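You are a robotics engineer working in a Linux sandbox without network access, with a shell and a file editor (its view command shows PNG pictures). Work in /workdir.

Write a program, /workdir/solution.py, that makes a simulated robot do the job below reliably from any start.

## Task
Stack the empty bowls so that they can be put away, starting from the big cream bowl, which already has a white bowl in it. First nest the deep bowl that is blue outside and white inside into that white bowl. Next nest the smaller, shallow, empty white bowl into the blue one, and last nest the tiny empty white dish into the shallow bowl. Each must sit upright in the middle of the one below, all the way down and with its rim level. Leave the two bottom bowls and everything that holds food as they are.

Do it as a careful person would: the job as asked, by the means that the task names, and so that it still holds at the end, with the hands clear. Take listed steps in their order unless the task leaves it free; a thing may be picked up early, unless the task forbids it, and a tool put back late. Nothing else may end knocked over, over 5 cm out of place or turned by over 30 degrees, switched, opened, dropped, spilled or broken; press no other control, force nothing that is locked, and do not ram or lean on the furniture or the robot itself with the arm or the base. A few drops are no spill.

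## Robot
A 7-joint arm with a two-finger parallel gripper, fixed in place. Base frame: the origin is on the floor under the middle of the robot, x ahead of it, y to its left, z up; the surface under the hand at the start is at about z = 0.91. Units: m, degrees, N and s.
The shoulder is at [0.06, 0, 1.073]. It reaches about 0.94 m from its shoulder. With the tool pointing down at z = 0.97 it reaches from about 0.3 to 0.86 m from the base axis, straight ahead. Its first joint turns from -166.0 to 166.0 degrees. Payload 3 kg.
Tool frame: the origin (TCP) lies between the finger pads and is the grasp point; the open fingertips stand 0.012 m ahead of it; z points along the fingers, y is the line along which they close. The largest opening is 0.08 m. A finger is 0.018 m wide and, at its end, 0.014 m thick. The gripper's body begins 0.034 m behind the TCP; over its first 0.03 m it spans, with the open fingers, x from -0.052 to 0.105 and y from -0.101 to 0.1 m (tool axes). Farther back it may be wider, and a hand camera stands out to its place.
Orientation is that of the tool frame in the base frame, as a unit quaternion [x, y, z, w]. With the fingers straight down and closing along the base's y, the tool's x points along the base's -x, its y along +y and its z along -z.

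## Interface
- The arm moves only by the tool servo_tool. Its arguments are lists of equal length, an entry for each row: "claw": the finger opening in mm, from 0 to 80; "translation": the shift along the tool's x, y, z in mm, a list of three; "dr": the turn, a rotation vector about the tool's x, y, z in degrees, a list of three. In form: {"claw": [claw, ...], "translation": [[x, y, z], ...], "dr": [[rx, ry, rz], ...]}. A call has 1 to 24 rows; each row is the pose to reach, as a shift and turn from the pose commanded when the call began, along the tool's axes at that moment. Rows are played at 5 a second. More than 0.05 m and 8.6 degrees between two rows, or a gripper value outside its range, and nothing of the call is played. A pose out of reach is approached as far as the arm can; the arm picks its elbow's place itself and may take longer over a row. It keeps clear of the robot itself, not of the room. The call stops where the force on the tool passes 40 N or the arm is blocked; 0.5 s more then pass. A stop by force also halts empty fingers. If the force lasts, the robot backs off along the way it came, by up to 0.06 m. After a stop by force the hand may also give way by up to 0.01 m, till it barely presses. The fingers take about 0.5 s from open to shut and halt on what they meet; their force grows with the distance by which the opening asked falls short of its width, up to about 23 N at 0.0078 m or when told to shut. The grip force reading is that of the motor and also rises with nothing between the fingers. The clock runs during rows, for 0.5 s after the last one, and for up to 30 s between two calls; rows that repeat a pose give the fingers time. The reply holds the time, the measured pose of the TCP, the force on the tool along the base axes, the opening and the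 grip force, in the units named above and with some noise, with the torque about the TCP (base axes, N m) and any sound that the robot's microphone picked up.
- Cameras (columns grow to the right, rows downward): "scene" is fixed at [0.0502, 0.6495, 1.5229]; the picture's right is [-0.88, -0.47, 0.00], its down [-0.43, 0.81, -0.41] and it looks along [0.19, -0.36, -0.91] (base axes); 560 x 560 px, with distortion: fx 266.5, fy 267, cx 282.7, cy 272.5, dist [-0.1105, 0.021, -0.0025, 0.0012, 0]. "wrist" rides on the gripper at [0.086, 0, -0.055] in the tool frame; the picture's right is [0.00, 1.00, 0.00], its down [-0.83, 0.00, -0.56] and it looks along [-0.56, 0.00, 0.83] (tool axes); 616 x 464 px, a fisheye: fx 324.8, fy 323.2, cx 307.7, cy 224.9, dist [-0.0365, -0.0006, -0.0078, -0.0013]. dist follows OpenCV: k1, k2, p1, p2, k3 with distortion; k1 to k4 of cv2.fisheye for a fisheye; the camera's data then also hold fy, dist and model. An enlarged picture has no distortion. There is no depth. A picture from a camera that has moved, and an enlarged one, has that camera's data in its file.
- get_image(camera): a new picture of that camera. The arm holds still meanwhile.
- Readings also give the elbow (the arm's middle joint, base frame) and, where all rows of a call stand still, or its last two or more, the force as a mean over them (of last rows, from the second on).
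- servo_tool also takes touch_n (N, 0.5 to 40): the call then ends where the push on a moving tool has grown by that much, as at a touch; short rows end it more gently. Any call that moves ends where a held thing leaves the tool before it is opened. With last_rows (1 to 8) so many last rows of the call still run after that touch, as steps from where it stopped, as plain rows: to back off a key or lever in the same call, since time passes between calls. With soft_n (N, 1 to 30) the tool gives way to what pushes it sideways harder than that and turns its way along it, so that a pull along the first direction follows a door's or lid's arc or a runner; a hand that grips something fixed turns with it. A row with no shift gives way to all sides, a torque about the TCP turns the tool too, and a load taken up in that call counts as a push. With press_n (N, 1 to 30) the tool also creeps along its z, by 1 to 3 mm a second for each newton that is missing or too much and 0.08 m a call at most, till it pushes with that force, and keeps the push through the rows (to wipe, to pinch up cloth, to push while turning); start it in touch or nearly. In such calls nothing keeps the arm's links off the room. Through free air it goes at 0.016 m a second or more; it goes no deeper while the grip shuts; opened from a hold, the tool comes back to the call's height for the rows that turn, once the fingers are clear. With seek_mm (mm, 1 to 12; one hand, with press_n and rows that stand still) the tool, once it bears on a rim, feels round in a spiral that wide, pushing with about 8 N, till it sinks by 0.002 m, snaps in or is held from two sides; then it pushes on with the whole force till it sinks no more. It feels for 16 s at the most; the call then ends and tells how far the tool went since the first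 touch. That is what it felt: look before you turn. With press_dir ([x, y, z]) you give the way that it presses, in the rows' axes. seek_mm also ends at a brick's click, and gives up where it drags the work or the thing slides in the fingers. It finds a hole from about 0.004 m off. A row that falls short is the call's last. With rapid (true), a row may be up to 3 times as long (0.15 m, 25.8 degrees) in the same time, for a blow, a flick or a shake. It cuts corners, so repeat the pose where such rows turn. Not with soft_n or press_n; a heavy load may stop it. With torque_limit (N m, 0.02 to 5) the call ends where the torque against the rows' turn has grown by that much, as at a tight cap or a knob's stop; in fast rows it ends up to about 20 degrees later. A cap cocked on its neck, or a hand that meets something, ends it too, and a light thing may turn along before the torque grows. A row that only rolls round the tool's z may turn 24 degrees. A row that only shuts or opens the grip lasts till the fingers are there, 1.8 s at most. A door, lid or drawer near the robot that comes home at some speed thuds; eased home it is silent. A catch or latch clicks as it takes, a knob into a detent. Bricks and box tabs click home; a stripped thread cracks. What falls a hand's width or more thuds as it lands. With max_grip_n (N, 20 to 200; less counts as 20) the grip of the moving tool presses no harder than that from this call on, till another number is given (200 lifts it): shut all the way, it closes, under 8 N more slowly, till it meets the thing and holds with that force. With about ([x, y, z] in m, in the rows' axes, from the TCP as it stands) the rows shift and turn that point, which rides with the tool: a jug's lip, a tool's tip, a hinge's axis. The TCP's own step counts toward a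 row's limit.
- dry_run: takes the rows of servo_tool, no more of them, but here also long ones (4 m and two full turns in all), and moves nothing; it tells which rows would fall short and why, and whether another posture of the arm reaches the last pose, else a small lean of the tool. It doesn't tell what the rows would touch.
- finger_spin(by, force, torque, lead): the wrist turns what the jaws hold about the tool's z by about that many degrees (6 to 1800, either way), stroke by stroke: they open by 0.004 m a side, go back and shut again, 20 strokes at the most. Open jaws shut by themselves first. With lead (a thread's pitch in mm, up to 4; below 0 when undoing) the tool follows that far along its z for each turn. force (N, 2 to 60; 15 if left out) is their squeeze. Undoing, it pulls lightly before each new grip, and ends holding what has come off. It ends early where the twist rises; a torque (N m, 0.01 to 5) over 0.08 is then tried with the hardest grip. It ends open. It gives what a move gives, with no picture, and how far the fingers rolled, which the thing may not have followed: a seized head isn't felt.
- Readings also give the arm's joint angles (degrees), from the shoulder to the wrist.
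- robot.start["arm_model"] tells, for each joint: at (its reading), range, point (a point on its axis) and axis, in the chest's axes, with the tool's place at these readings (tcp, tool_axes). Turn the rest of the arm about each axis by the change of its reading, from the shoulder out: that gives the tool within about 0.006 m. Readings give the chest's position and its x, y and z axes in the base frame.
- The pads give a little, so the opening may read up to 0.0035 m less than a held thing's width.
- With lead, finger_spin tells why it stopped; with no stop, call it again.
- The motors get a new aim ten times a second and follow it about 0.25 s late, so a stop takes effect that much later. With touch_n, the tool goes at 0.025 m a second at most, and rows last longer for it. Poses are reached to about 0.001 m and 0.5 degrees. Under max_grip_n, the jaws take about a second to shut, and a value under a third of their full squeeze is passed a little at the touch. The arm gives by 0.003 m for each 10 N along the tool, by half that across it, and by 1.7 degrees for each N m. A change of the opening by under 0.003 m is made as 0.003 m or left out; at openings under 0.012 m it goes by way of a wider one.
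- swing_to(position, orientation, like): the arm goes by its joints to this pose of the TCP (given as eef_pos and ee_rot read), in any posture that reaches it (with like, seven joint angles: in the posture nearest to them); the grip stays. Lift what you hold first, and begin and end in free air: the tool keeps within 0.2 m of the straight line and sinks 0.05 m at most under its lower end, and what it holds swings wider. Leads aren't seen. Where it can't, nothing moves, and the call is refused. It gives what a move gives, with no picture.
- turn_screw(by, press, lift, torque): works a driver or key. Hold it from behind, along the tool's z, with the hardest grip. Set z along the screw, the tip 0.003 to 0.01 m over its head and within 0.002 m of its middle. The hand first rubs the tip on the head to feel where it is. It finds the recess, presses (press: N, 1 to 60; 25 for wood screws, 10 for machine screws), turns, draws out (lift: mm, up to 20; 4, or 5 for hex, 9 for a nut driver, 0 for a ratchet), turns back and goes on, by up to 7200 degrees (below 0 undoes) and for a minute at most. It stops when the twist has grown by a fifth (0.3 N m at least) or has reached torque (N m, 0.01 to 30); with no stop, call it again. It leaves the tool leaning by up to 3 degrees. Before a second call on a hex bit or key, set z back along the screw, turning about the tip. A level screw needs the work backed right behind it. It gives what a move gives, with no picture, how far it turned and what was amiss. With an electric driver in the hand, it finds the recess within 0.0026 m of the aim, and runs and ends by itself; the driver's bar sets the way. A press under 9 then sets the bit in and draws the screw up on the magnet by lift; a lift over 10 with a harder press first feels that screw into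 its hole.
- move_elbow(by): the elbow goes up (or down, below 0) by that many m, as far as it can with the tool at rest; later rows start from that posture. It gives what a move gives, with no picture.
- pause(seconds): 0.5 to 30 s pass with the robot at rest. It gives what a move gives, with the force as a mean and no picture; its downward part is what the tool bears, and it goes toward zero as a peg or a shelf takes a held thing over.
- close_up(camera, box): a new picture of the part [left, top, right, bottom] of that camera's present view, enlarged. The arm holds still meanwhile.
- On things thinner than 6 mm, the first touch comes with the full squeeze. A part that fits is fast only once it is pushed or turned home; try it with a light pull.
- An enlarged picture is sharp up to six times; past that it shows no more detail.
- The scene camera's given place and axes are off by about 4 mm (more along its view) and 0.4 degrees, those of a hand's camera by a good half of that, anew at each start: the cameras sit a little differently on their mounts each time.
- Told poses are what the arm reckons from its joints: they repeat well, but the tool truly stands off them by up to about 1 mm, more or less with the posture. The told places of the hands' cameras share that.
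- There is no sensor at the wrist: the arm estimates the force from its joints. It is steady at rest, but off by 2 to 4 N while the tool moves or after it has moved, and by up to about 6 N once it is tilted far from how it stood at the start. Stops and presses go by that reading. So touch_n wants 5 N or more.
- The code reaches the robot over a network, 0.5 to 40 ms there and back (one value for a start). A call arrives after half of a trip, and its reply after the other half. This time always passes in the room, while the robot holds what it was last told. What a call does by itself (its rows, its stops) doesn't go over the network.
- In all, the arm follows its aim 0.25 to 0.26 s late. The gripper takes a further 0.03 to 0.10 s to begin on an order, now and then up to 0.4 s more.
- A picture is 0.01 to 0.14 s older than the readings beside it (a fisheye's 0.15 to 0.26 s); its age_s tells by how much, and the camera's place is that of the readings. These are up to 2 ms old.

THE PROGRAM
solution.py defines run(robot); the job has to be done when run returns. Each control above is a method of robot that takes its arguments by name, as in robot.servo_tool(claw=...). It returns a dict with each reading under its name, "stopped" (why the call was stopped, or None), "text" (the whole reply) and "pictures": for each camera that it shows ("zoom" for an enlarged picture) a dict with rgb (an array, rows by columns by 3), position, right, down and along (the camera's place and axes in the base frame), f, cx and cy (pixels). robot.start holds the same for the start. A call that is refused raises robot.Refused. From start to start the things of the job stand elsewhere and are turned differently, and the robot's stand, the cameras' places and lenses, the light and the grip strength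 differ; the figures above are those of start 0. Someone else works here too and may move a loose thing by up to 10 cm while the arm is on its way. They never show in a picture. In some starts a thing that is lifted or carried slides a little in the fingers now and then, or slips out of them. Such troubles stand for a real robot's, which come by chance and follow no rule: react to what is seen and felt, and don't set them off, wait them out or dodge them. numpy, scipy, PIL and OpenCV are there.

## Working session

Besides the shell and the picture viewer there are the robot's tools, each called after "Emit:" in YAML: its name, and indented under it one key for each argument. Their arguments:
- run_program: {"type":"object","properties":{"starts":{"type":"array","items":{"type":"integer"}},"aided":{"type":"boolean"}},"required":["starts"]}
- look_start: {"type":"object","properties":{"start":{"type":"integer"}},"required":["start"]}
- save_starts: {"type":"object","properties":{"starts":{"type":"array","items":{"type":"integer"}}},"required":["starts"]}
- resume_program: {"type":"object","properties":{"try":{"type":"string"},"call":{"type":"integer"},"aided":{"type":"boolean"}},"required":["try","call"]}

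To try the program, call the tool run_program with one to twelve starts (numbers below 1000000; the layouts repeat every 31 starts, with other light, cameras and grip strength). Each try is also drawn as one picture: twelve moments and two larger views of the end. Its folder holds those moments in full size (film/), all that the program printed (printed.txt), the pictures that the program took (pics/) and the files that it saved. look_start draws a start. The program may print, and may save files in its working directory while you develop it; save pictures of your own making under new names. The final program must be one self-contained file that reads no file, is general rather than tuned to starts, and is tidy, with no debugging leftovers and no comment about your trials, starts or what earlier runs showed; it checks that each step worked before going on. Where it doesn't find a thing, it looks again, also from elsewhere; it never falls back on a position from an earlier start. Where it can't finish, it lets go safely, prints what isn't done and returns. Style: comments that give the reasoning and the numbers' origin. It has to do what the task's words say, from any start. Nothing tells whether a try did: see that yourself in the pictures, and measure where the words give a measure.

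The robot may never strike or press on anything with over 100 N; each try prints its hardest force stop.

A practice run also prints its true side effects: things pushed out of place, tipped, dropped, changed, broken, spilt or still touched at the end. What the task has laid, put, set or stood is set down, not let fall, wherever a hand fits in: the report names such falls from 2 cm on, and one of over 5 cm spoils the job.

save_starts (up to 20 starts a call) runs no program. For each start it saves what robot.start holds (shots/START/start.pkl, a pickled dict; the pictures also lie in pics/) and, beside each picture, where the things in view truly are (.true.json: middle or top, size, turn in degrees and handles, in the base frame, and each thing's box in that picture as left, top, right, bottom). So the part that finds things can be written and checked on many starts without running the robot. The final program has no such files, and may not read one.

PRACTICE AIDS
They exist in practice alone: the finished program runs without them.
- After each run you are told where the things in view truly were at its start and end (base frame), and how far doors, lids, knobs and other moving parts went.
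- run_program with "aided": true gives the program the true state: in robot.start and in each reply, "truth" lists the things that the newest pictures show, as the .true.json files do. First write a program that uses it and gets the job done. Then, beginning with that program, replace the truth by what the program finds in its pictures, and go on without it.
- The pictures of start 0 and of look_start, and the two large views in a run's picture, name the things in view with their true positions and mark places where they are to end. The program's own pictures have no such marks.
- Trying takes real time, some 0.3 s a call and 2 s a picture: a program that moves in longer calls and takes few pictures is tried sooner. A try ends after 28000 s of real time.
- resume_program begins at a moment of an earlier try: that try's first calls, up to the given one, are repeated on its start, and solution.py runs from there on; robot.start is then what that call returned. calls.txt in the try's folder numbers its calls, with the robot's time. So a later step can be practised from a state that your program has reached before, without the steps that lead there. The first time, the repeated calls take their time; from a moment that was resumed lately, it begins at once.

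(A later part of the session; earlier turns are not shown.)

View /workdir/pics/scenes0.png

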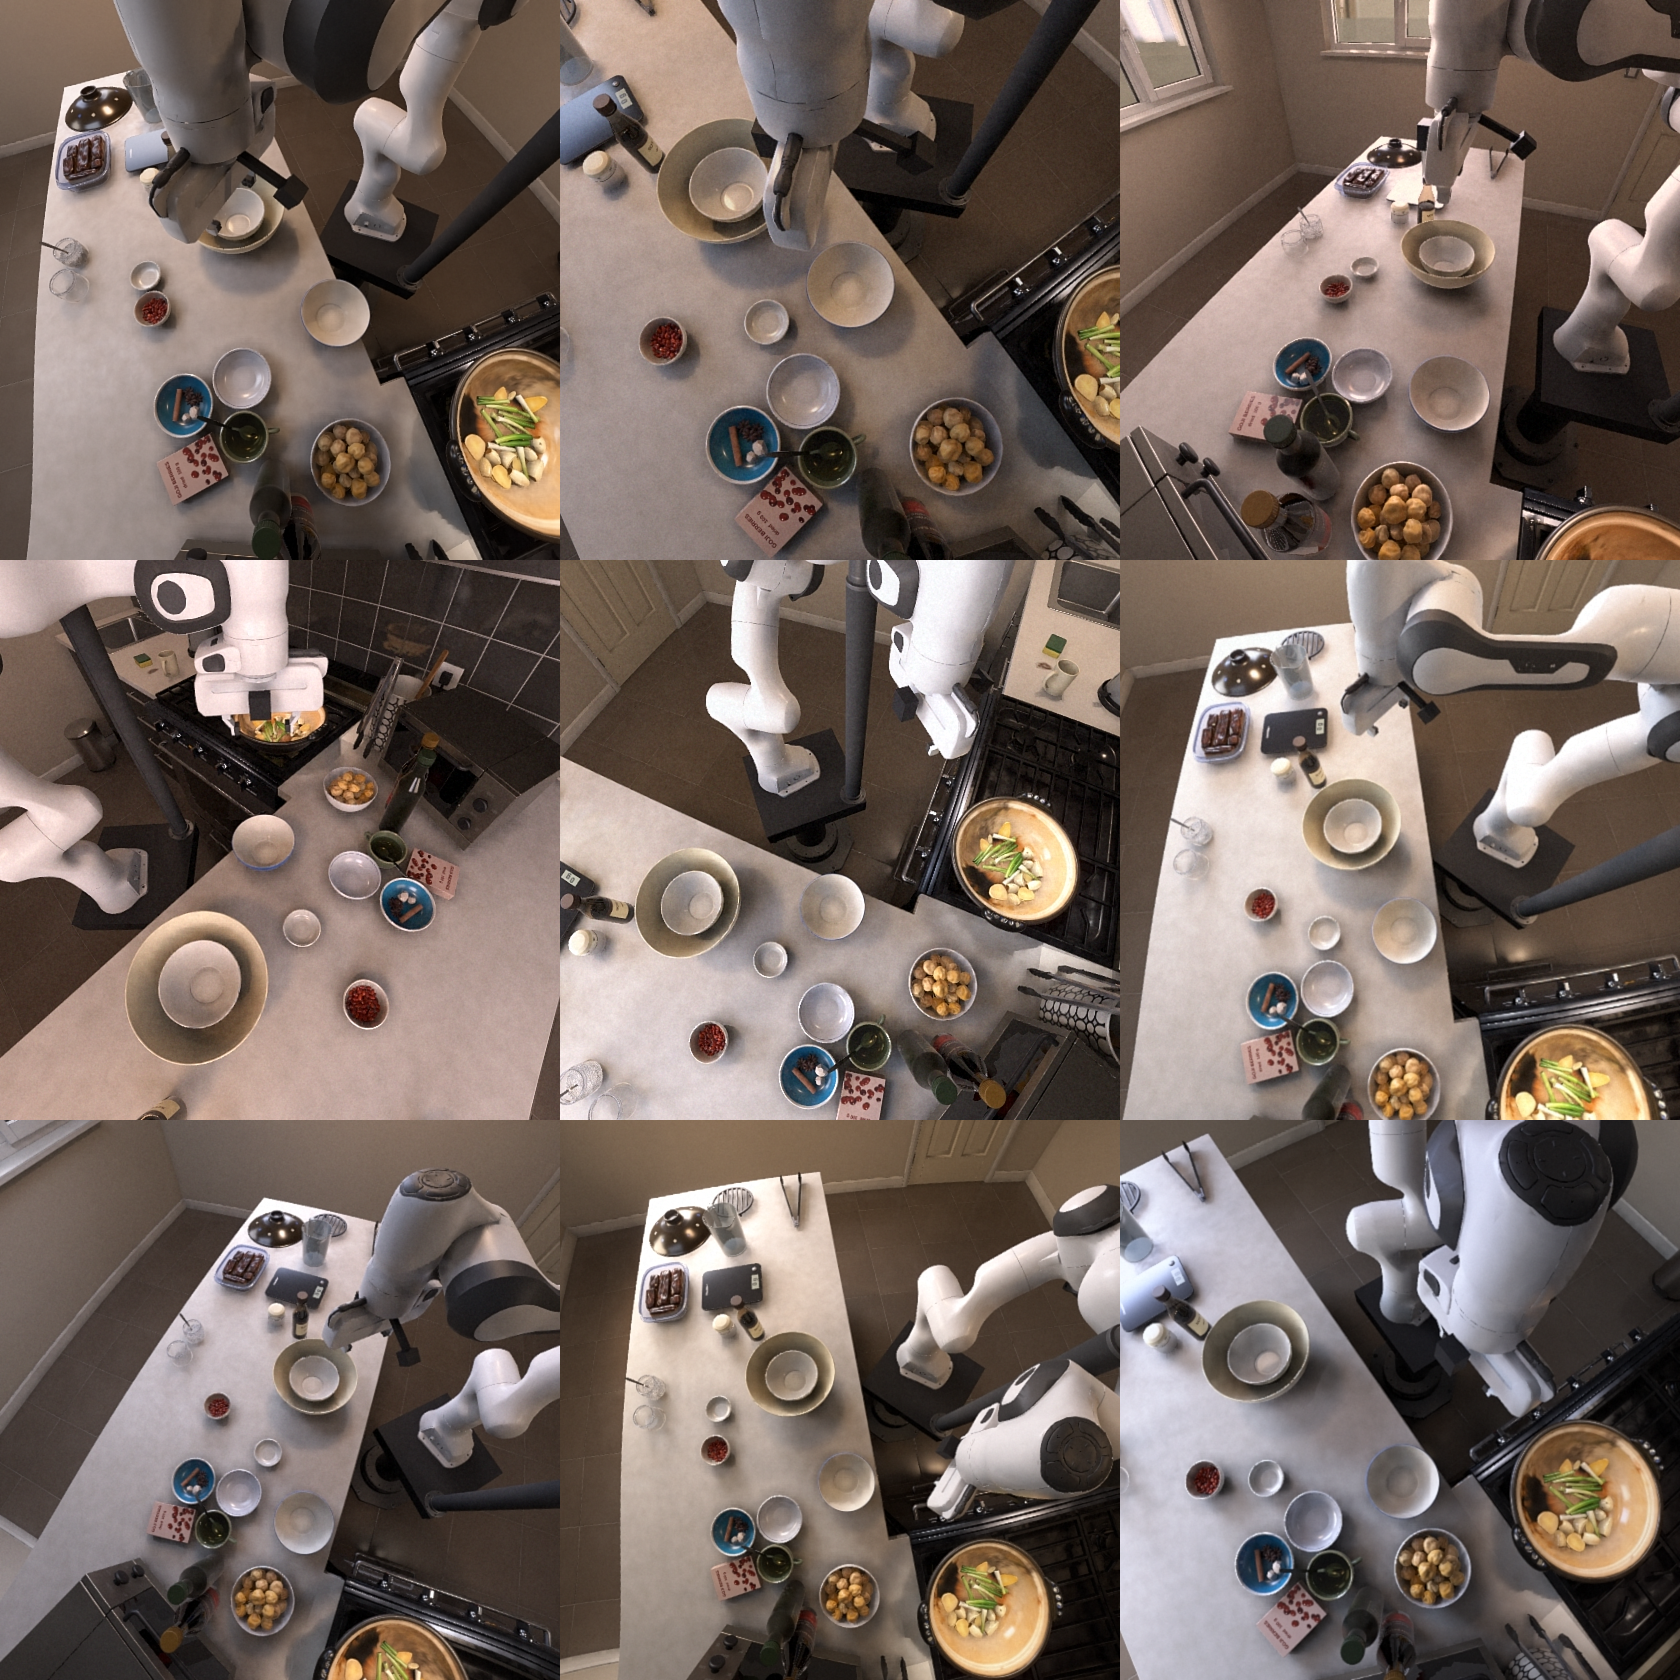

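View /workdir/pics/scenes2.png

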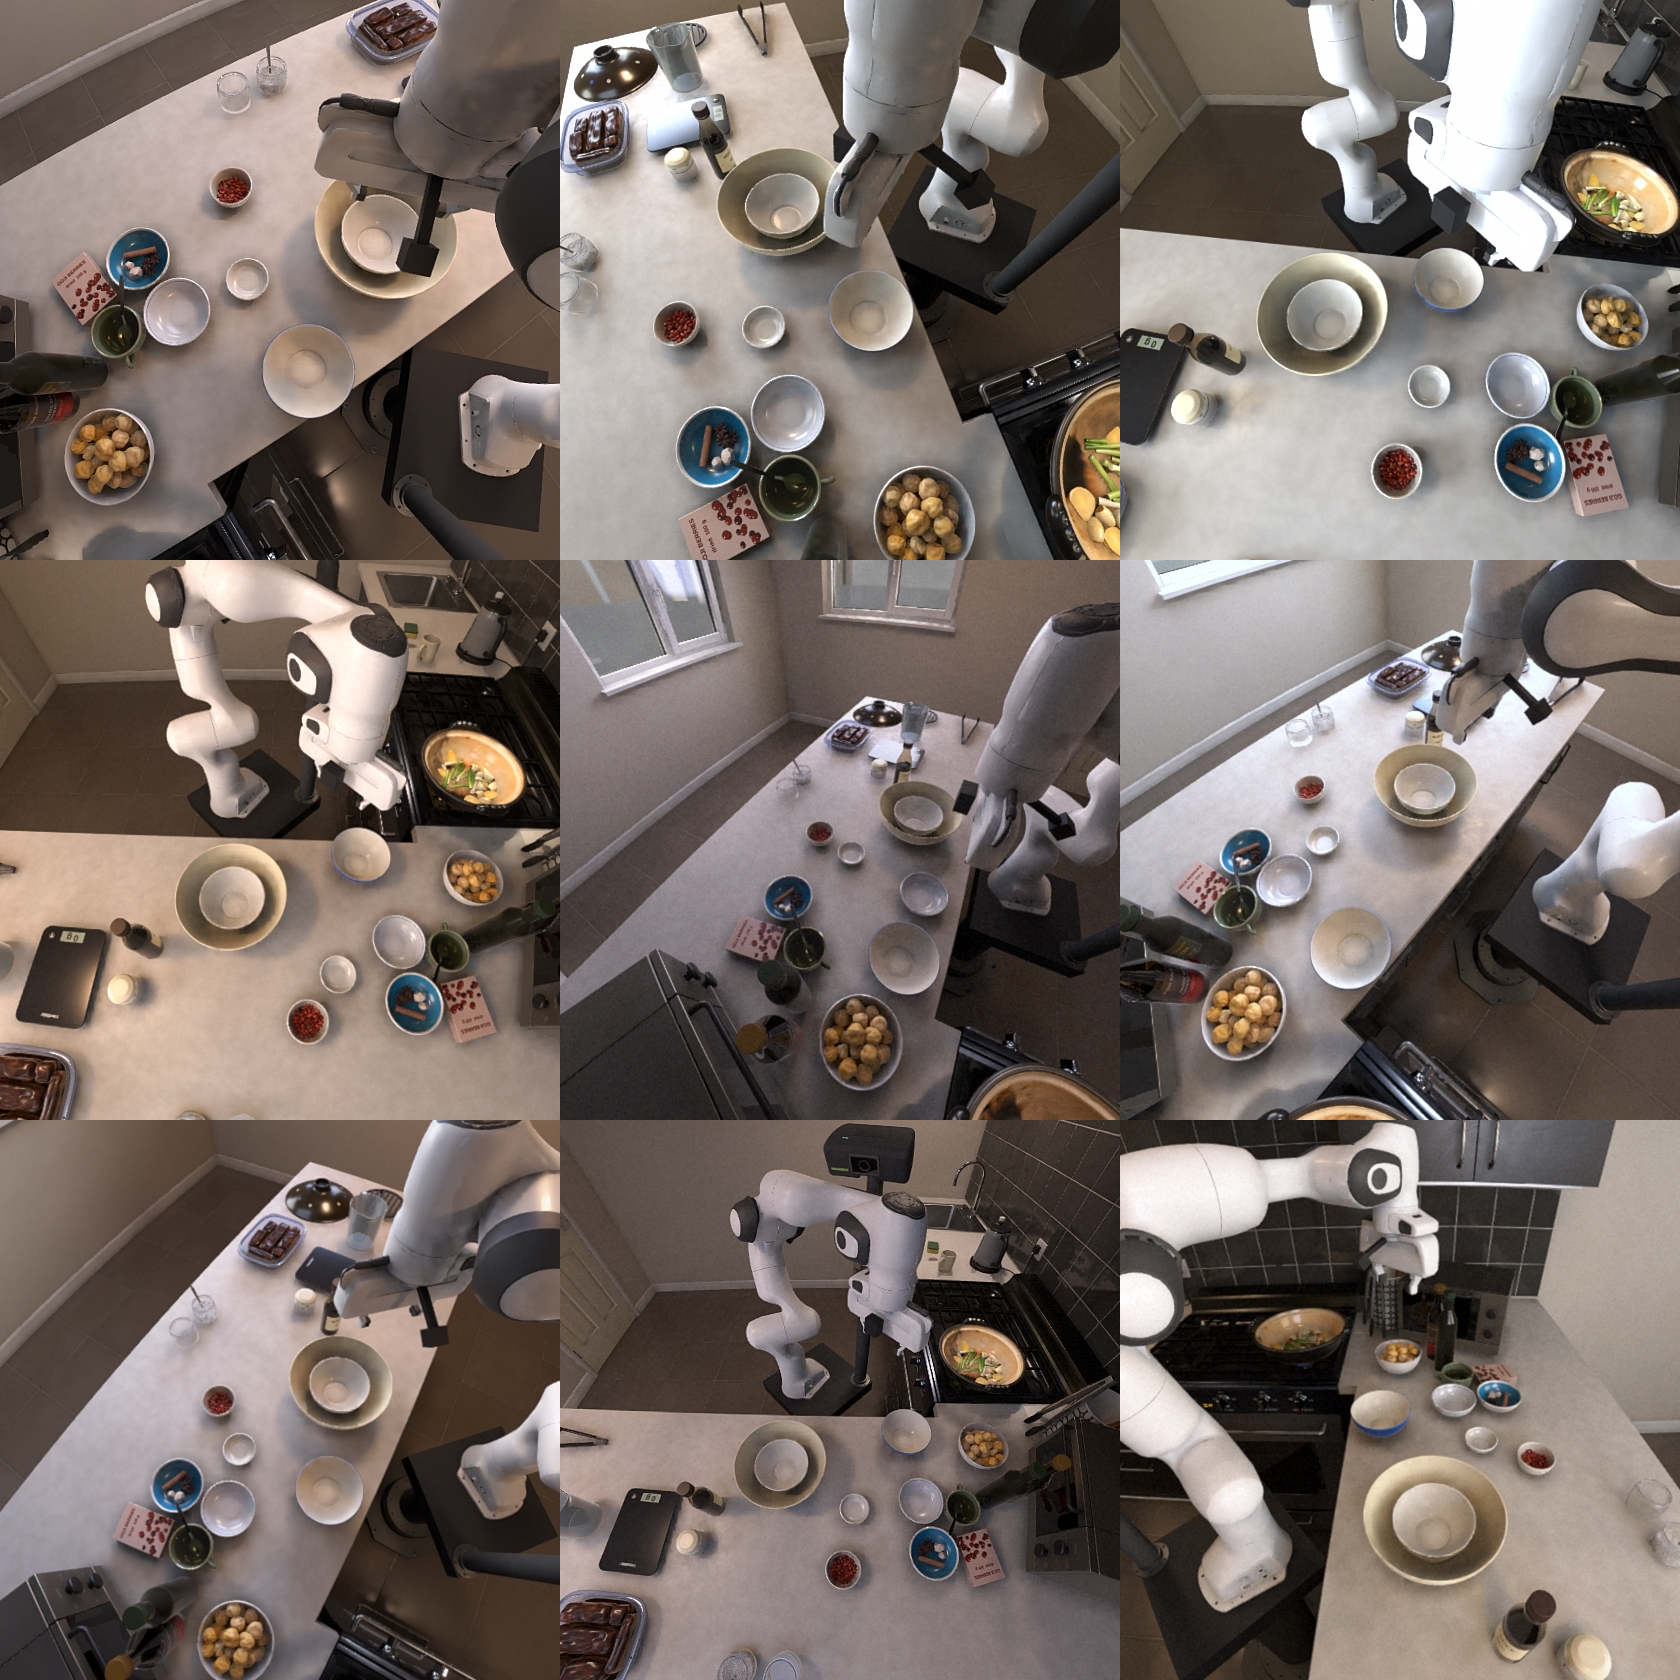

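View /workdir/pics/wrists0.png

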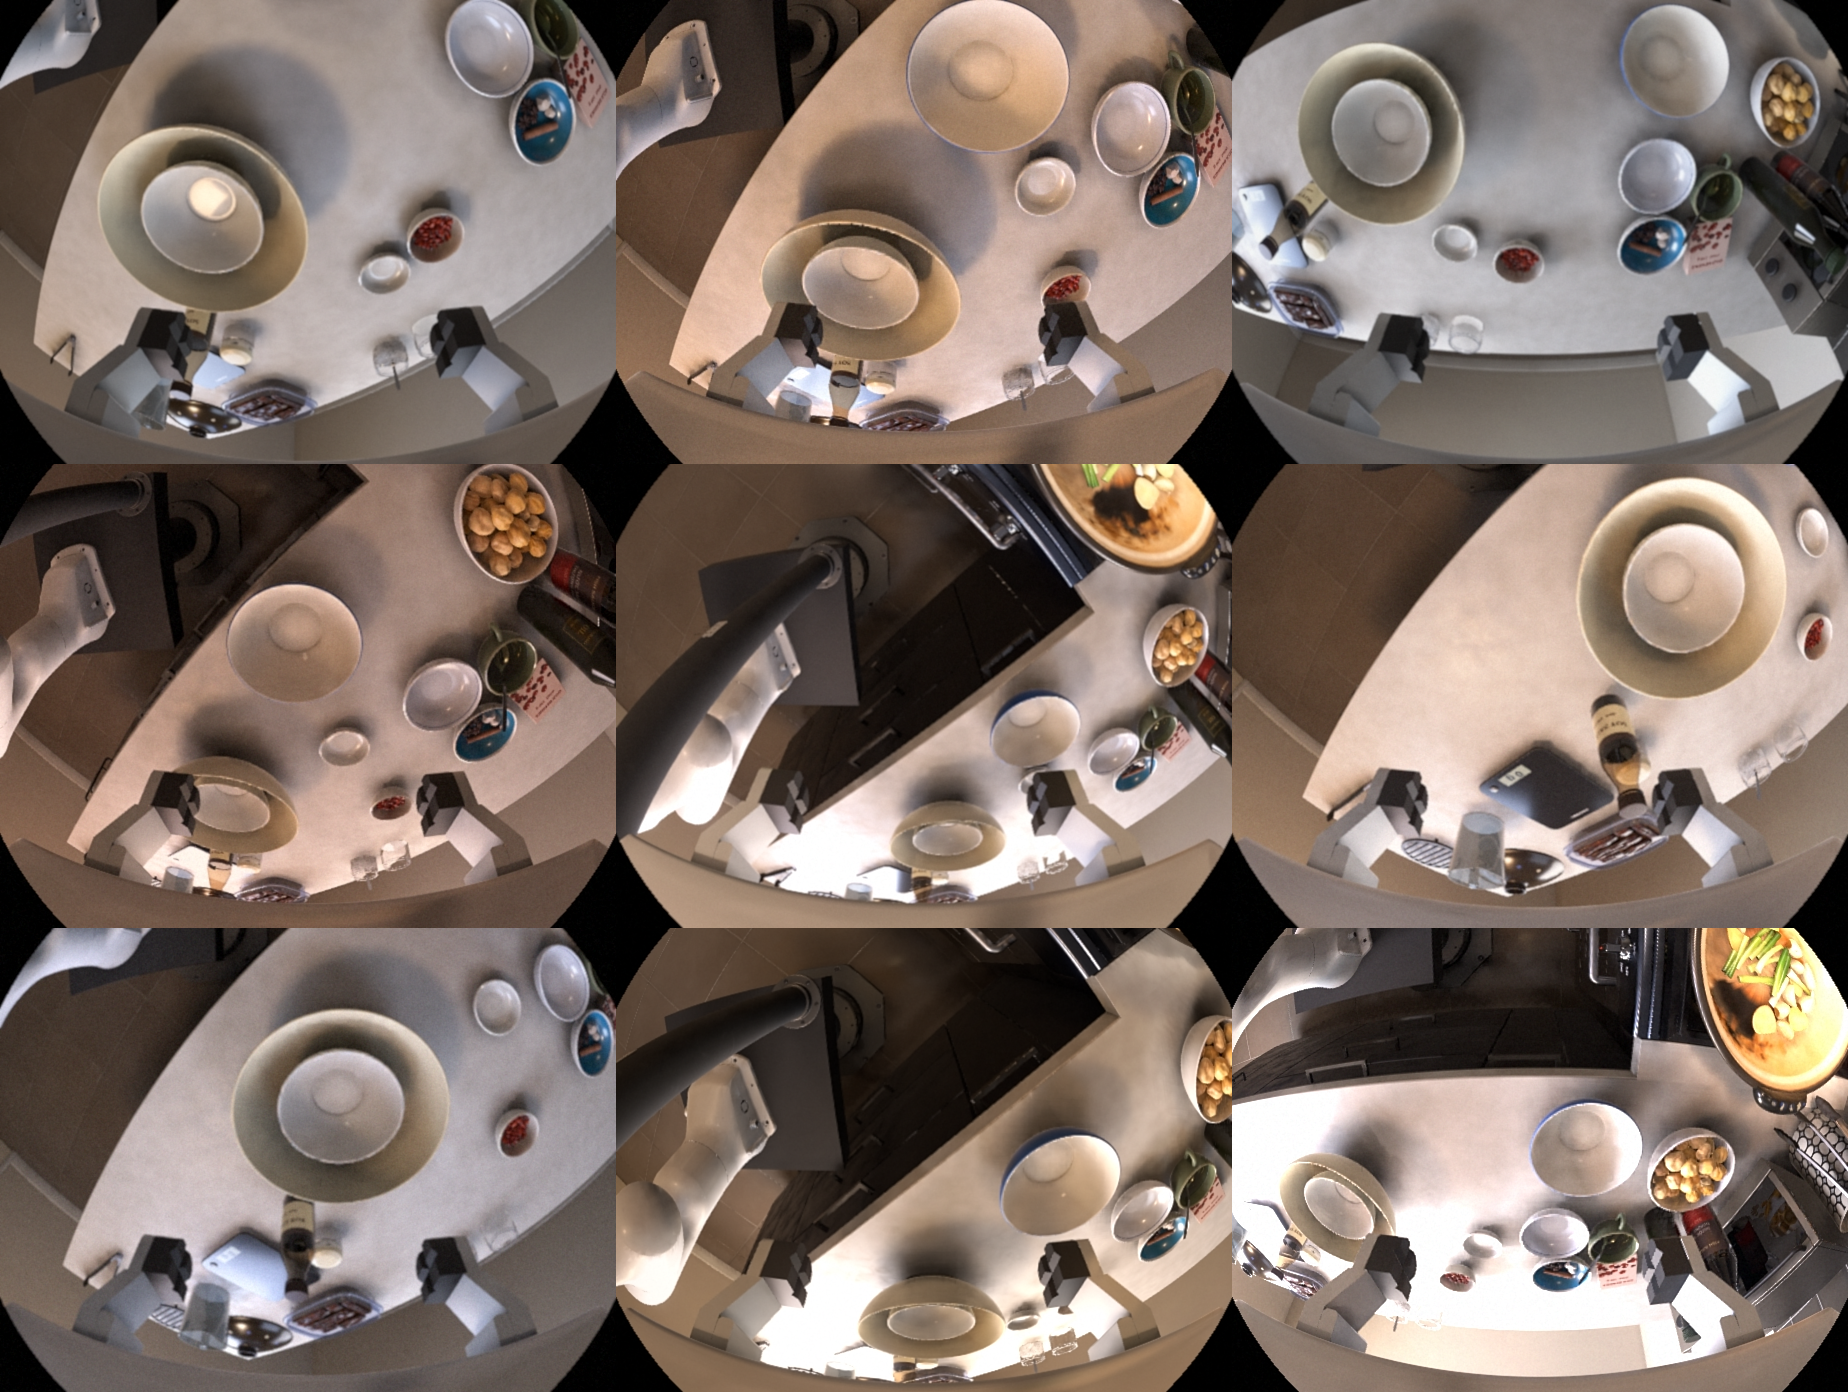

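```bash
mkdir -p /workdir/dev; cd /workdir; cat > dev/lib0.py <<'E'
import numpy as np, pickle, cv2
from scipy.spatial.transform import Rotation as Rot
class Arm:
    def __init__(s, robot):
        s.r=robot; s.last=robot.start; s.claw=min(80.,robot.start['grip_width']*1000)
    @property
    def p(s): return np.array(s.last['eef_pos'],float)
    @property
    def R(s): return Rot.from_quat(s.last['ee_rot']).as_matrix()
    def move(s,p,R=None,claw=None,step=0.04,turn=7.5,**kw):
        if claw is not None: s.claw=claw
        p=np.array(p,float)
        R=s.R if R is None else R
        while True:
            d=s.R.T@(p-s.p); w=Rot.from_matrix(s.R.T@R).as_rotvec(degrees=True)
            n=max(1,int(np.ceil(max(np.linalg.norm(d)/step,np.linalg.norm(w)/turn))))
            m=min(n,24)
            f=np.arange(1,m+1)/n
            s.last=s.r.servo_tool(claw=[s.claw]*m,translation=(np.outer(f,d)*1000).tolist(),dr=np.outer(f,w).tolist(),**kw)
            if s.last['stopped']: print('STOP',s.last['stopped']); return s.last
            if m==n: return s.last
    def grip(s,claw,n=1,**kw):
        s.claw=claw
        s.last=s.r.servo_tool(claw=[claw]*n,translation=[[0,0,0]]*n,dr=[[0,0,0]]*n,**kw)
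        return s.last
def down(yaw):
    return Rot.from_euler('z',yaw,degrees=True).as_matrix()@np.diag([-1.,1,-1])
def rx(a): return Rot.from_euler('x',a,degrees=True).as_matrix()
def ry(a): return Rot.from_euler('y',a,degrees=True).as_matrix()
def rz(a): return Rot.from_euler('z',a,degrees=True).as_matrix()
def save(name,r):
    pickle.dump(r,open(name+'.pkl','wb'))
def project(pic,P):
    P=np.asarray(P,float)-pic['position']
    x,y,z=P@pic['right'],P@pic['down'],P@pic['along']
    m=pic.get('model'); k=pic.get('dist')
    if m=='fisheye':
        r=np.hypot(x,y)+1e-12; t=np.arctan2(r,z); t2=t*t
        s=t*(1+t2*(k[0]+t2*(k[1]+t2*(k[2]+t2*k[3]))))/r
        a,b=x*s,y*s
    else:
        a,b=x/z,y/z
        if m=='radial':
            r2=a*a+b*b; s=1+r2*(k[0]+r2*(k[1]+r2*k[4]))
            a,b=a*s+2*k[2]*a*b+k[3]*(r2+2*a*a), b*s+k[2]*(r2+2*b*b)+2*k[3]*a*b
    return np.stack([pic['f']*a+pic['cx'],pic.get('fy',pic['f'])*b+pic['cy']],-1)
E
cat > dev/e1.py <<'E'
def run(robot):
    a=Arm(robot)
    print(robot.start['truth'][:3] if isinstance(robot.start['truth'],list) else robot.start['truth'])
    B=np.array([0.022,0.466]);S=np.array([0.135,0.675]);D=np.array([0.476,0.586]);C=np.array([0.346,0.347])
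    def look(name,c,z,pos,half):
        # camera at pos, looking roughly level at c
        pos=np.array(pos); d=c-pos[:2]; yaw=np.degrees(np.arctan2(d[1],d[0]))
        R=down(yaw)@ry(-30)
        p=pos-R@np.array([0.086,0,-0.055])
        a.move([a.p[0],a.p[1],1.2]); a.move([p[0],p[1],1.2],R); r=a.move(p,R)
        print(name,r['text'],list(r['pictures']))
        r=robot.get_image(camera='wrist'); save(name,r)
        uv=project(r['pictures']['wrist'],[c[0],c[1],z]); print(uv)
        r=robot.close_up(camera='wrist',box=[int(uv[0]-half),int(uv[1]-half*.6),int(uv[0]+half),int(uv[1]+half*.6)]); save(name+'z',r)
        print({k:v for k,v in r['pictures']['zoom'].items() if k!='rgb'}, r['pictures']['zoom']['rgb'].shape)
    look('dish',D,0.92,[0.28,0.56,0.99],90)
    look('shallow',S,0.93,[0.2,0.45,0.99],110)
    look('blue',B,0.94,[0.27,0.62,0.99],110)
    r=robot.get_image(camera='scene')
    a.move([a.p[0],a.p[1],1.2])
E
cat dev/lib0.py dev/e1.py > solution.py
python3 - <<'E'
import sys; sys.path.insert(0,'/workdir/dev')
from lib0 import *
for a in (-30,30):
    R=down(0)@ry(a); print(a,R@np.array([-0.56,0,0.83]), R@np.array([0.086,0,-0.055]),R[:,2])
E
```

```text
-30 [ 0.89997423  0.         -0.43880109] [-0.10197818  0.          0.0046314 ] [ 0.5        0.        -0.8660254]
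30 [ 0.06997423  0.         -0.99880109] [-0.04697818  0.          0.0906314 ] [-0.5        0.        -0.8660254]
```

```bash
cd /workdir; sed -i 's/\[0.28,0.56,0.99\]/[0.27,0.61,0.99]/' dev/e1.py; cat dev/lib0.py dev/e1.py > solution.py
```

```text
(no output)
```

Emit:
run_program:
  starts: [0]
  aided: true

```text
start 0: the program ran to its end; ended at 20 s after 17 calls; force stops 0; side effects: none; picture: runs/003_start0/film.png
truly, at the start (base frame, m): cereal bowl middle [0.022, 0.466, 0.944], turned -45.0 degrees; rice bowl top [0.346, 0.347, 0.926], turned -45.0 degrees; small white bowl middle [0.135, 0.675, 0.931], turned -45.0 degrees; rice bowl top [0.022, 0.466, 0.918], turned -45.0 degrees; sauce dish middle [0.476, 0.586, 0.923], turned -132.0 degrees; white bowl top [0.135, 0.675, 0.916], turned -45.0 degrees; serving bowl middle [0.346, 0.347, 0.96], turned -45.0 degrees; cereal bowl middle [0.346, 0.347, 0.952], turned -45.0 degrees; goji berry dish middle [0.399, 0.647, 0.928], turned -45.0 degrees; lid middle [0.557, 0.292, 1.093], turned -45.0 degrees; lid middle [-0.01, 0.81, 1.163], turned -42.0 degrees; star anise middle [0.224, 0.759, 0.923], turned -26.0 degrees; star anise middle [0.209, 0.768, 0.93], turned -11.0 degrees; star anise middle [0.202, 0.759, 0.921], turned -45.0 degrees; spice bowl middle [0.214, 0.78, 0.93], turned -45.0 degrees; teaspoon middle [0.112, 0.768, 0.95], turned 7.0 degrees
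truly, at the end (base frame, m): cereal bowl middle [0.022, 0.466, 0.944], turned -45.0 degrees; rice bowl top [0.346, 0.347, 0.926], turned -45.0 degrees; small white bowl middle [0.109, 0.587, 0.931], turned -46.0 degrees; rice bowl top [0.022, 0.466, 0.918], turned -45.0 degrees; white bowl top [0.109, 0.587, 0.916], turned -46.0 degrees; lid middle [-0.01, 0.81, 1.163], turned -42.0 degrees; star anise middle [0.209, 0.768, 0.93], turned -11.0 degrees; star anise middle [0.202, 0.759, 0.921], turned -45.0 degrees; star anise middle [0.224, 0.759, 0.923], turned -26.0 degrees; teaspoon middle [0.112, 0.768, 0.95], turned 7.0 degrees; spice bowl middle [0.214, 0.78, 0.93], turned -45.0 degrees; green cup middle [0.065, 0.761, 0.935], turned -143.0 degrees; rock sugar lump middle [0.189, 0.787, 0.924], turned -43.0 degrees; cinnamon stick middle [0.231, 0.791, 0.924], turned -64.0 degrees; oil bottle middle [-0.01, 0.81, 1.039], turned -42.0 degrees; rock sugar lump middle [0.199, 0.804, 0.924], turned -45.0 degrees
4], 'size': [0.15, 0.148, 0.068], 'yaw': -45.0, 'tilt': 0, 'foot_top_z': [0.91, 0.978]}, {'name': 'rice bowl', 'top': [0.346, 0.347, 0.926], 'size': [0.054, 0.054], 'yaw': -45.0}, {'name': 'small white bowl', 'centre': [0.135, 0.675, 0.931], 'size': [0.122, 0.12, 0.041], 'yaw': -45.0, 'tilt': 0, 'foot_top_z': [0.91, 0.951]}]
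dish t: 3.9
eef_pos: [0.3724, 0.5982, 0.9858]
ee_rot: [0.054, 0.964, -0.012, 0.262]
wrist_force: [-2.0, -0.2, 0.0]
ft_torque: [0.1, -0.37, -0.06]
grip_width: 0.08
gripper_force: 0.0
joint angles: [69.3, 23.7, -1.3, 102.3, -37.7, 51.5, 98.0]
elbow: [0.1329, 0.1889, 1.3292]
joints allow a turn about the tool's z of: [20.0, -310.0]
chest position: [-0.0, -0.0, 1.073]
chest axes: [[1.0, 0.0, 0.0001], [0.0, 1.0, 0.0001], [-0.0001, -0.0001, 1.0]] []
[306.15110954 263.15400019]
{'position': array([0.2718, 0.6097, 0.989 ]), 'right': array([0.111 , 0.9938, 0.0047]), 'down': array([ 0.4244, -0.0516,  0.904 ]), 'along': array([ 0.8987, -0.0984, -0.4275]), 'f': 1045.3, 'cx': 314.1, 'cy': 175.9, 'age_s': 0.199} (616, 616, 3)
shallow t: 11.0
eef_pos: [0.1717, 0.5477, 0.9855]
ee_rot: [0.771, -0.582, -0.206, -0.155]
wrist_force: [-1.8, 0.1, 0.2]
ft_torque: [0.19, -0.06, 0.03]
grip_width: 0.08
gripper_force: 0.1
joint angles: [86.3, 1.7, -6.5, 137.9, 45.4, 18.3, -66.8]
elbow: [0.0752, 0.0912, 1.3861]
joints allow a turn about the tool's z of: [180.0, -140.0]
chest position: [0.0001, -0.0, 1.073]
chest axes: [[1.0, 0.0, 0.0], [0.0, 1.0, 0.0001], [0.0, -0.0001, 1.0]] []
[309.19024694 290.21913825]
{'position': array([0.2004, 0.4502, 0.9895]), 'right': array([-0.9616, -0.2743,  0.0017]), 'down': array([-0.1183,  0.42  ,  0.8998]), 'along': array([-0.2475,  0.8651, -0.4362]), 'f': 812.9, 'cx': 303.8, 'cy': 124.4, 'age_s': 0.219} (616, 616, 3)
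blue t: 18.0
eef_pos: [0.1828, 0.5655, 0.9846]
ee_rot: [0.929, 0.264, -0.252, 0.071]
wrist_force: [2.1, 2.3, 0.9]
ft_torque: [-0.17, 0.29, -0.04]
grip_width: 0.08
gripper_force: 0.0
joint angles: [83.8, 24.8, -14.5, 96.7, 24.0, 85.1, -150.0]
elbow: [0.103, 0.201, 1.326]
joints allow a turn about the tool's z of: [280.0, -60.0]
chest position: [0.0002, 0.0001, 1.073]
chest axes: [[1.0, 0.0, -0.0001], [0.0, 1.0, 0.0], [0.0001, 0.0, 1.0]] []
[307.64580039 315.48905499]
{'position': array([0.2698, 0.6187, 0.9882]), 'right': array([ 5.249e-01, -8.511e-01, -4.000e-04]), 'down': array([-0.3666, -0.2265,  0.9025]), 'along': array([-0.7682, -0.4737, -0.4309]), 'f': 787.9, 'cx': 309.9, 'cy': 58.6, 'age_s': 0.223} (616, 616, 3)
```

```bash
cd /workdir; ls -R runs/003_start0 | head -60; cat runs/003_start0/calls.txt | cut -c1-200; python3 - <<'E'
import pickle
from PIL import Image
im=Image.new('RGB',(616*3,464+420))
for i,n in enumerate(['dish','shallow','blue']):
    r=pickle.load(open(f'runs/003_start0/{n}.pkl','rb')); im.paste(Image.fromarray(r['pictures']['wrist']['rgb']),(616*i,0))
    r=pickle.load(open(f'runs/003_start0/{n}z.pkl','rb')); im.paste(Image.fromarray(r['pictures']['zoom']['rgb'][100:520]),(616*i,464))
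im.save('pics/a.png')
E
```

```text
runs/003_start0:
blue.pkl
bluez.pkl
calls.txt
dish.pkl
dishz.pkl
film
film.png
pics
printed.txt
shallow.pkl
shallowz.pkl
solution.py

runs/003_start0/film:
00_0s.png
01_0s.png
02_6s.png
03_6s.png
04_11s.png
05_11s.png
06_16s.png
07_16s.png
08_18s.png
09_18s.png
10_20s.png
11_20s.png

runs/003_start0/pics:
000_scene.json
000_scene.png
000_wrist.json
000_wrist.png
004_wrist.json
004_wrist.png
005_zoom.json
005_zoom.png
011_wrist.json
011_wrist.png
012_zoom.json
012_zoom.png
017_wrist.json
017_wrist.png
018_zoom.json
018_zoom.png
019_scene.json
019_scene.png
1 0.7 s servo_tool
2 2.2 s servo_tool
3 3.9 s servo_tool
4 3.9 s get_image
5 4.0 s close_up
6 5.8 s servo_tool
7 9.3 s servo_tool
8 11.0 s servo_tool
9 11.0 s get_image
10 11.1 s close_up
11 12.8 s servo_tool
12 16.3 s servo_tool
13 18.0 s servo_tool
14 18.0 s get_image
15 18.0 s close_up
16 18.0 s get_image
17 19.9 s servo_tool
```

View /workdir/pics/a.png

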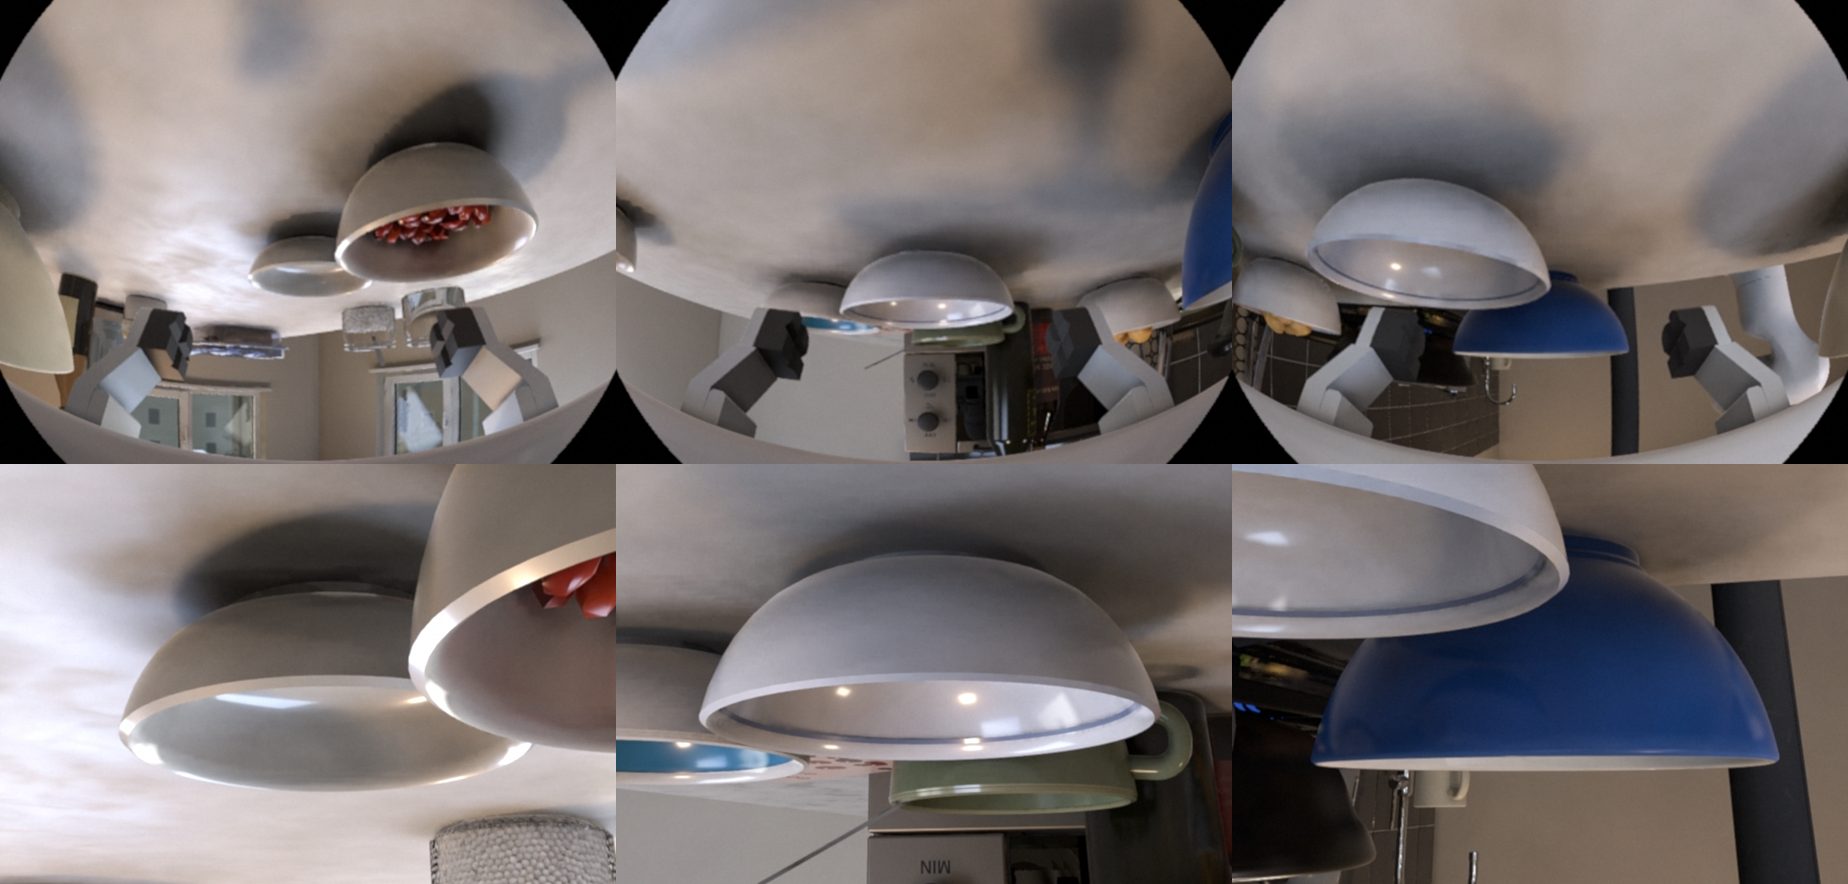

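```bash
cd /workdir; cat > dev/prof.py <<'E'
import sys; sys.path.insert(0,'/workdir/dev')
from lib0 import *
from PIL import Image
def rays(pic,uv):
    uv=np.asarray(uv,float)
    a=(uv[:,0]-pic['cx'])/pic['f']; b=(uv[:,1]-pic['cy'])/pic['f']
    return np.outer(a,pic['right'])+np.outer(b,pic['down'])+pic['along']
pic=pickle.load(open('runs/003_start0/bluez.pkl','rb'))['pictures']['zoom']
im=pic['rgb'].astype(int)
m=(im[...,2]>im[...,0]+12)
pts=[]
for v in range(175,396,2):
    u=np.where(m[v,300:560])[0]
    if len(u): pts.append((u.max()+300.5,v))
def prof(pic,pts,c,zs):
    d=rays(pic,pts); o=pic['position']; out=[]
    for z in zs:
        t=(z-o[2])/d[:,2]; P=o[:2]+t[:,None]*d[:,:2]
        out.append(np.linalg.norm(P-c,axis=1).min())
    return np.array(out)
# side-on: the closest approach of each ray to the axis
def near(pic,pts,c):
    d=rays(pic,pts); o=pic['position']
    t=((c-o[:2])*d[:,:2]).sum(1)/(d[:,:2]**2).sum(1); P=o+t[:,None]*d
    return np.linalg.norm(P[:,:2]-c,axis=1),P[:,2]
r,z=near(pic,pts,np.array([0.022,0.466]))
for a,b in zip(r[::4],z[::4]): print(round(a*1000,1),round((b-.91)*1000,1),end=' | ')
out=Image.new('RGB',(1232,1232))
for i,n in enumerate(['dish','shallow']):
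    p=pickle.load(open(f'runs/003_start0/{n}z.pkl','rb'))['pictures']['zoom']
    im=cv2.resize(p['rgb'][150:458],None,fx=2,fy=2,interpolation=cv2.INTER_CUBIC)
    for x in range(0,1232,100): cv2.line(im,(x,0),(x,616),(0,255,0),1); cv2.putText(im,str(x//2),(x+2,12),0,.4,(255,0,0))
    for y in range(0,616,100): cv2.line(im,(0,y),(1232,y),(0,255,0),1); cv2.putText(im,str(y//2+150),(2,y+24),0,.4,(255,0,0))
    out.paste(Image.fromarray(im),(0,616*i))
out.save('pics/a.png')
E
python3 dev/prof.py
```

```text
22.1 -10.9 | 31.0 -7.3 | 30.5 -4.3 | 13.5 -1.9 | 15.3 1.2 | 24.2 4.5 | 33.2 8.0 | 39.6 11.3 | 46.2 14.6 | 50.6 17.8 | 54.9 20.9 | 57.8 23.9 | 63.7 27.1 | 65.4 30.0 | 67.5 32.8 | 68.9 35.5 | 70.5 38.3 | 71.6 40.9 | 72.6 43.5 | 73.9 46.1 | 74.5 48.7 | 75.2 51.2 | 76.2 53.7 | 76.8 56.1 | 77.1 58.6 | 77.5 60.9 | 77.8 63.3 | 78.4 65.7 | 
```

View /workdir/pics/a.png

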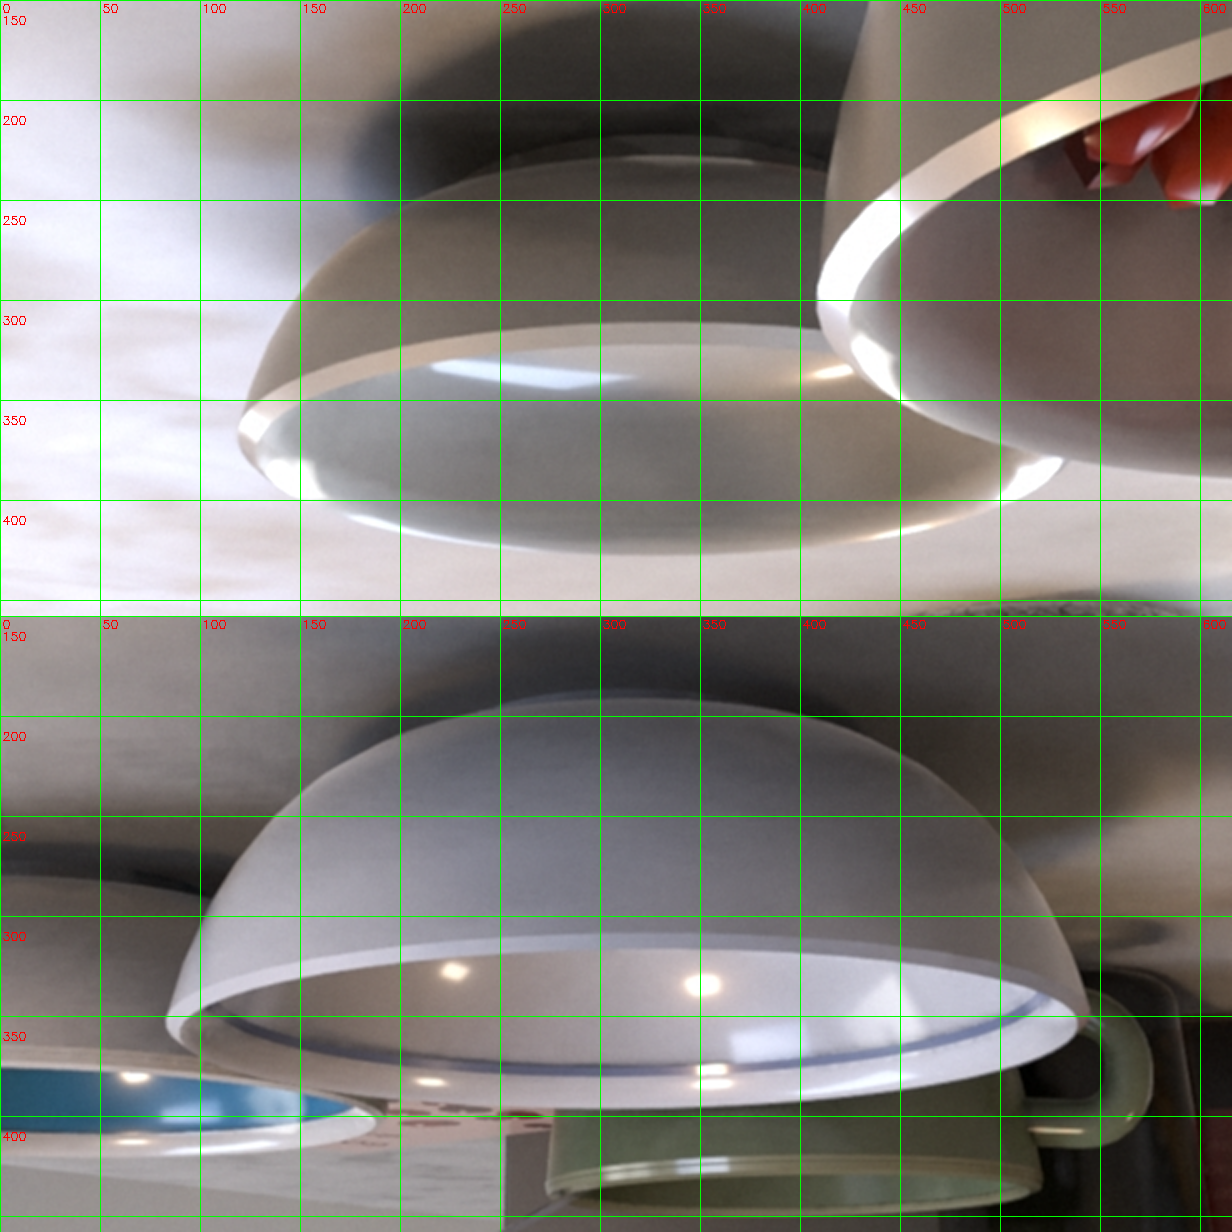

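```bash
cd /workdir; cat >> dev/prof.py <<'E'
print()
p=pickle.load(open(f'runs/003_start0/dishz.pkl','rb'))['pictures']['zoom']
from scipy.interpolate import CubicSpline
def dense(pts):
    pts=np.array(pts,float); return CubicSpline(np.arange(len(pts)),pts)(np.linspace(0,len(pts)-1,200))
zs=np.arange(0.912,0.938,0.002)
print('dish',[(round((z-.91)*1000),round(r*1000,1)) for z,r in zip(zs,prof(p,dense([(119,365),(125,345),(135,322),(150,297),(175,270),(200,253),(240,237),(300,228)]),np.array([0.476,0.586]),zs))])
R=pickle.load(open(f'runs/003_start0/shallow.pkl','rb')); print([t for t in R['truth'] if t['name']=='small white bowl'])
p=pickle.load(open(f'runs/003_start0/shallowz.pkl','rb'))['pictures']['zoom']
zs=np.arange(0.912,0.954,0.003)
for pts in ([(83,352),(90,325),(102,298),(120,268),(140,245),(165,225),(200,208),(250,196)],[(546,352),(538,325),(527,298),(508,267),(490,246),(460,222),(420,204)]):
    print('sh',[(round((z-.91)*1000),round(r*1000,1)) for z,r in zip(zs,prof(p,dense(pts),np.array([0.135,0.675]),zs))])
E
python3 dev/prof.py | sed 's/np.float64//g'
```

```text
22.1 -10.9 | 31.0 -7.3 | 30.5 -4.3 | 13.5 -1.9 | 15.3 1.2 | 24.2 4.5 | 33.2 8.0 | 39.6 11.3 | 46.2 14.6 | 50.6 17.8 | 54.9 20.9 | 57.8 23.9 | 63.7 27.1 | 65.4 30.0 | 67.5 32.8 | 68.9 35.5 | 70.5 38.3 | 71.6 40.9 | 72.6 43.5 | 73.9 46.1 | 74.5 48.7 | 75.2 51.2 | 76.2 53.7 | 76.8 56.1 | 77.1 58.6 | 77.5 60.9 | 77.8 63.3 | 78.4 65.7 | 
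dish [(2, (19.3)), (4, (23.5)), (6, (26.6)), (8, (28.9)), (10, (30.6)), (12, (32.1)), (14, (33.3)), (16, (34.3)), (18, (35.2)), (20, (35.9)), (22, (36.5)), (24, (37.0)), (26, (37.4))]
[{'name': 'small white bowl', 'centre': [0.134, 0.673, 0.931], 'size': [0.122, 0.12, 0.041], 'yaw': -45.0, 'tilt': 0, 'foot_top_z': [0.91, 0.951]}]
sh [(2, (34.2)), (5, (41.1)), (8, (45.7)), (11, (48.8)), (14, (51.4)), (17, (53.5)), (20, (55.2)), (23, (56.6)), (26, (57.9)), (29, (59.0)), (32, (60.0)), (35, (60.6)), (38, (61.1)), (41, (61.5))]
sh [(2, (39.1)), (5, (43.7)), (8, (48.6)), (11, (51.7)), (14, (54.4)), (17, (56.6)), (20, (58.2)), (23, (59.7)), (26, (61.0)), (29, (62.1)), (32, (62.9)), (35, (63.5)), (38, (63.9)), (41, (64.4))]
```

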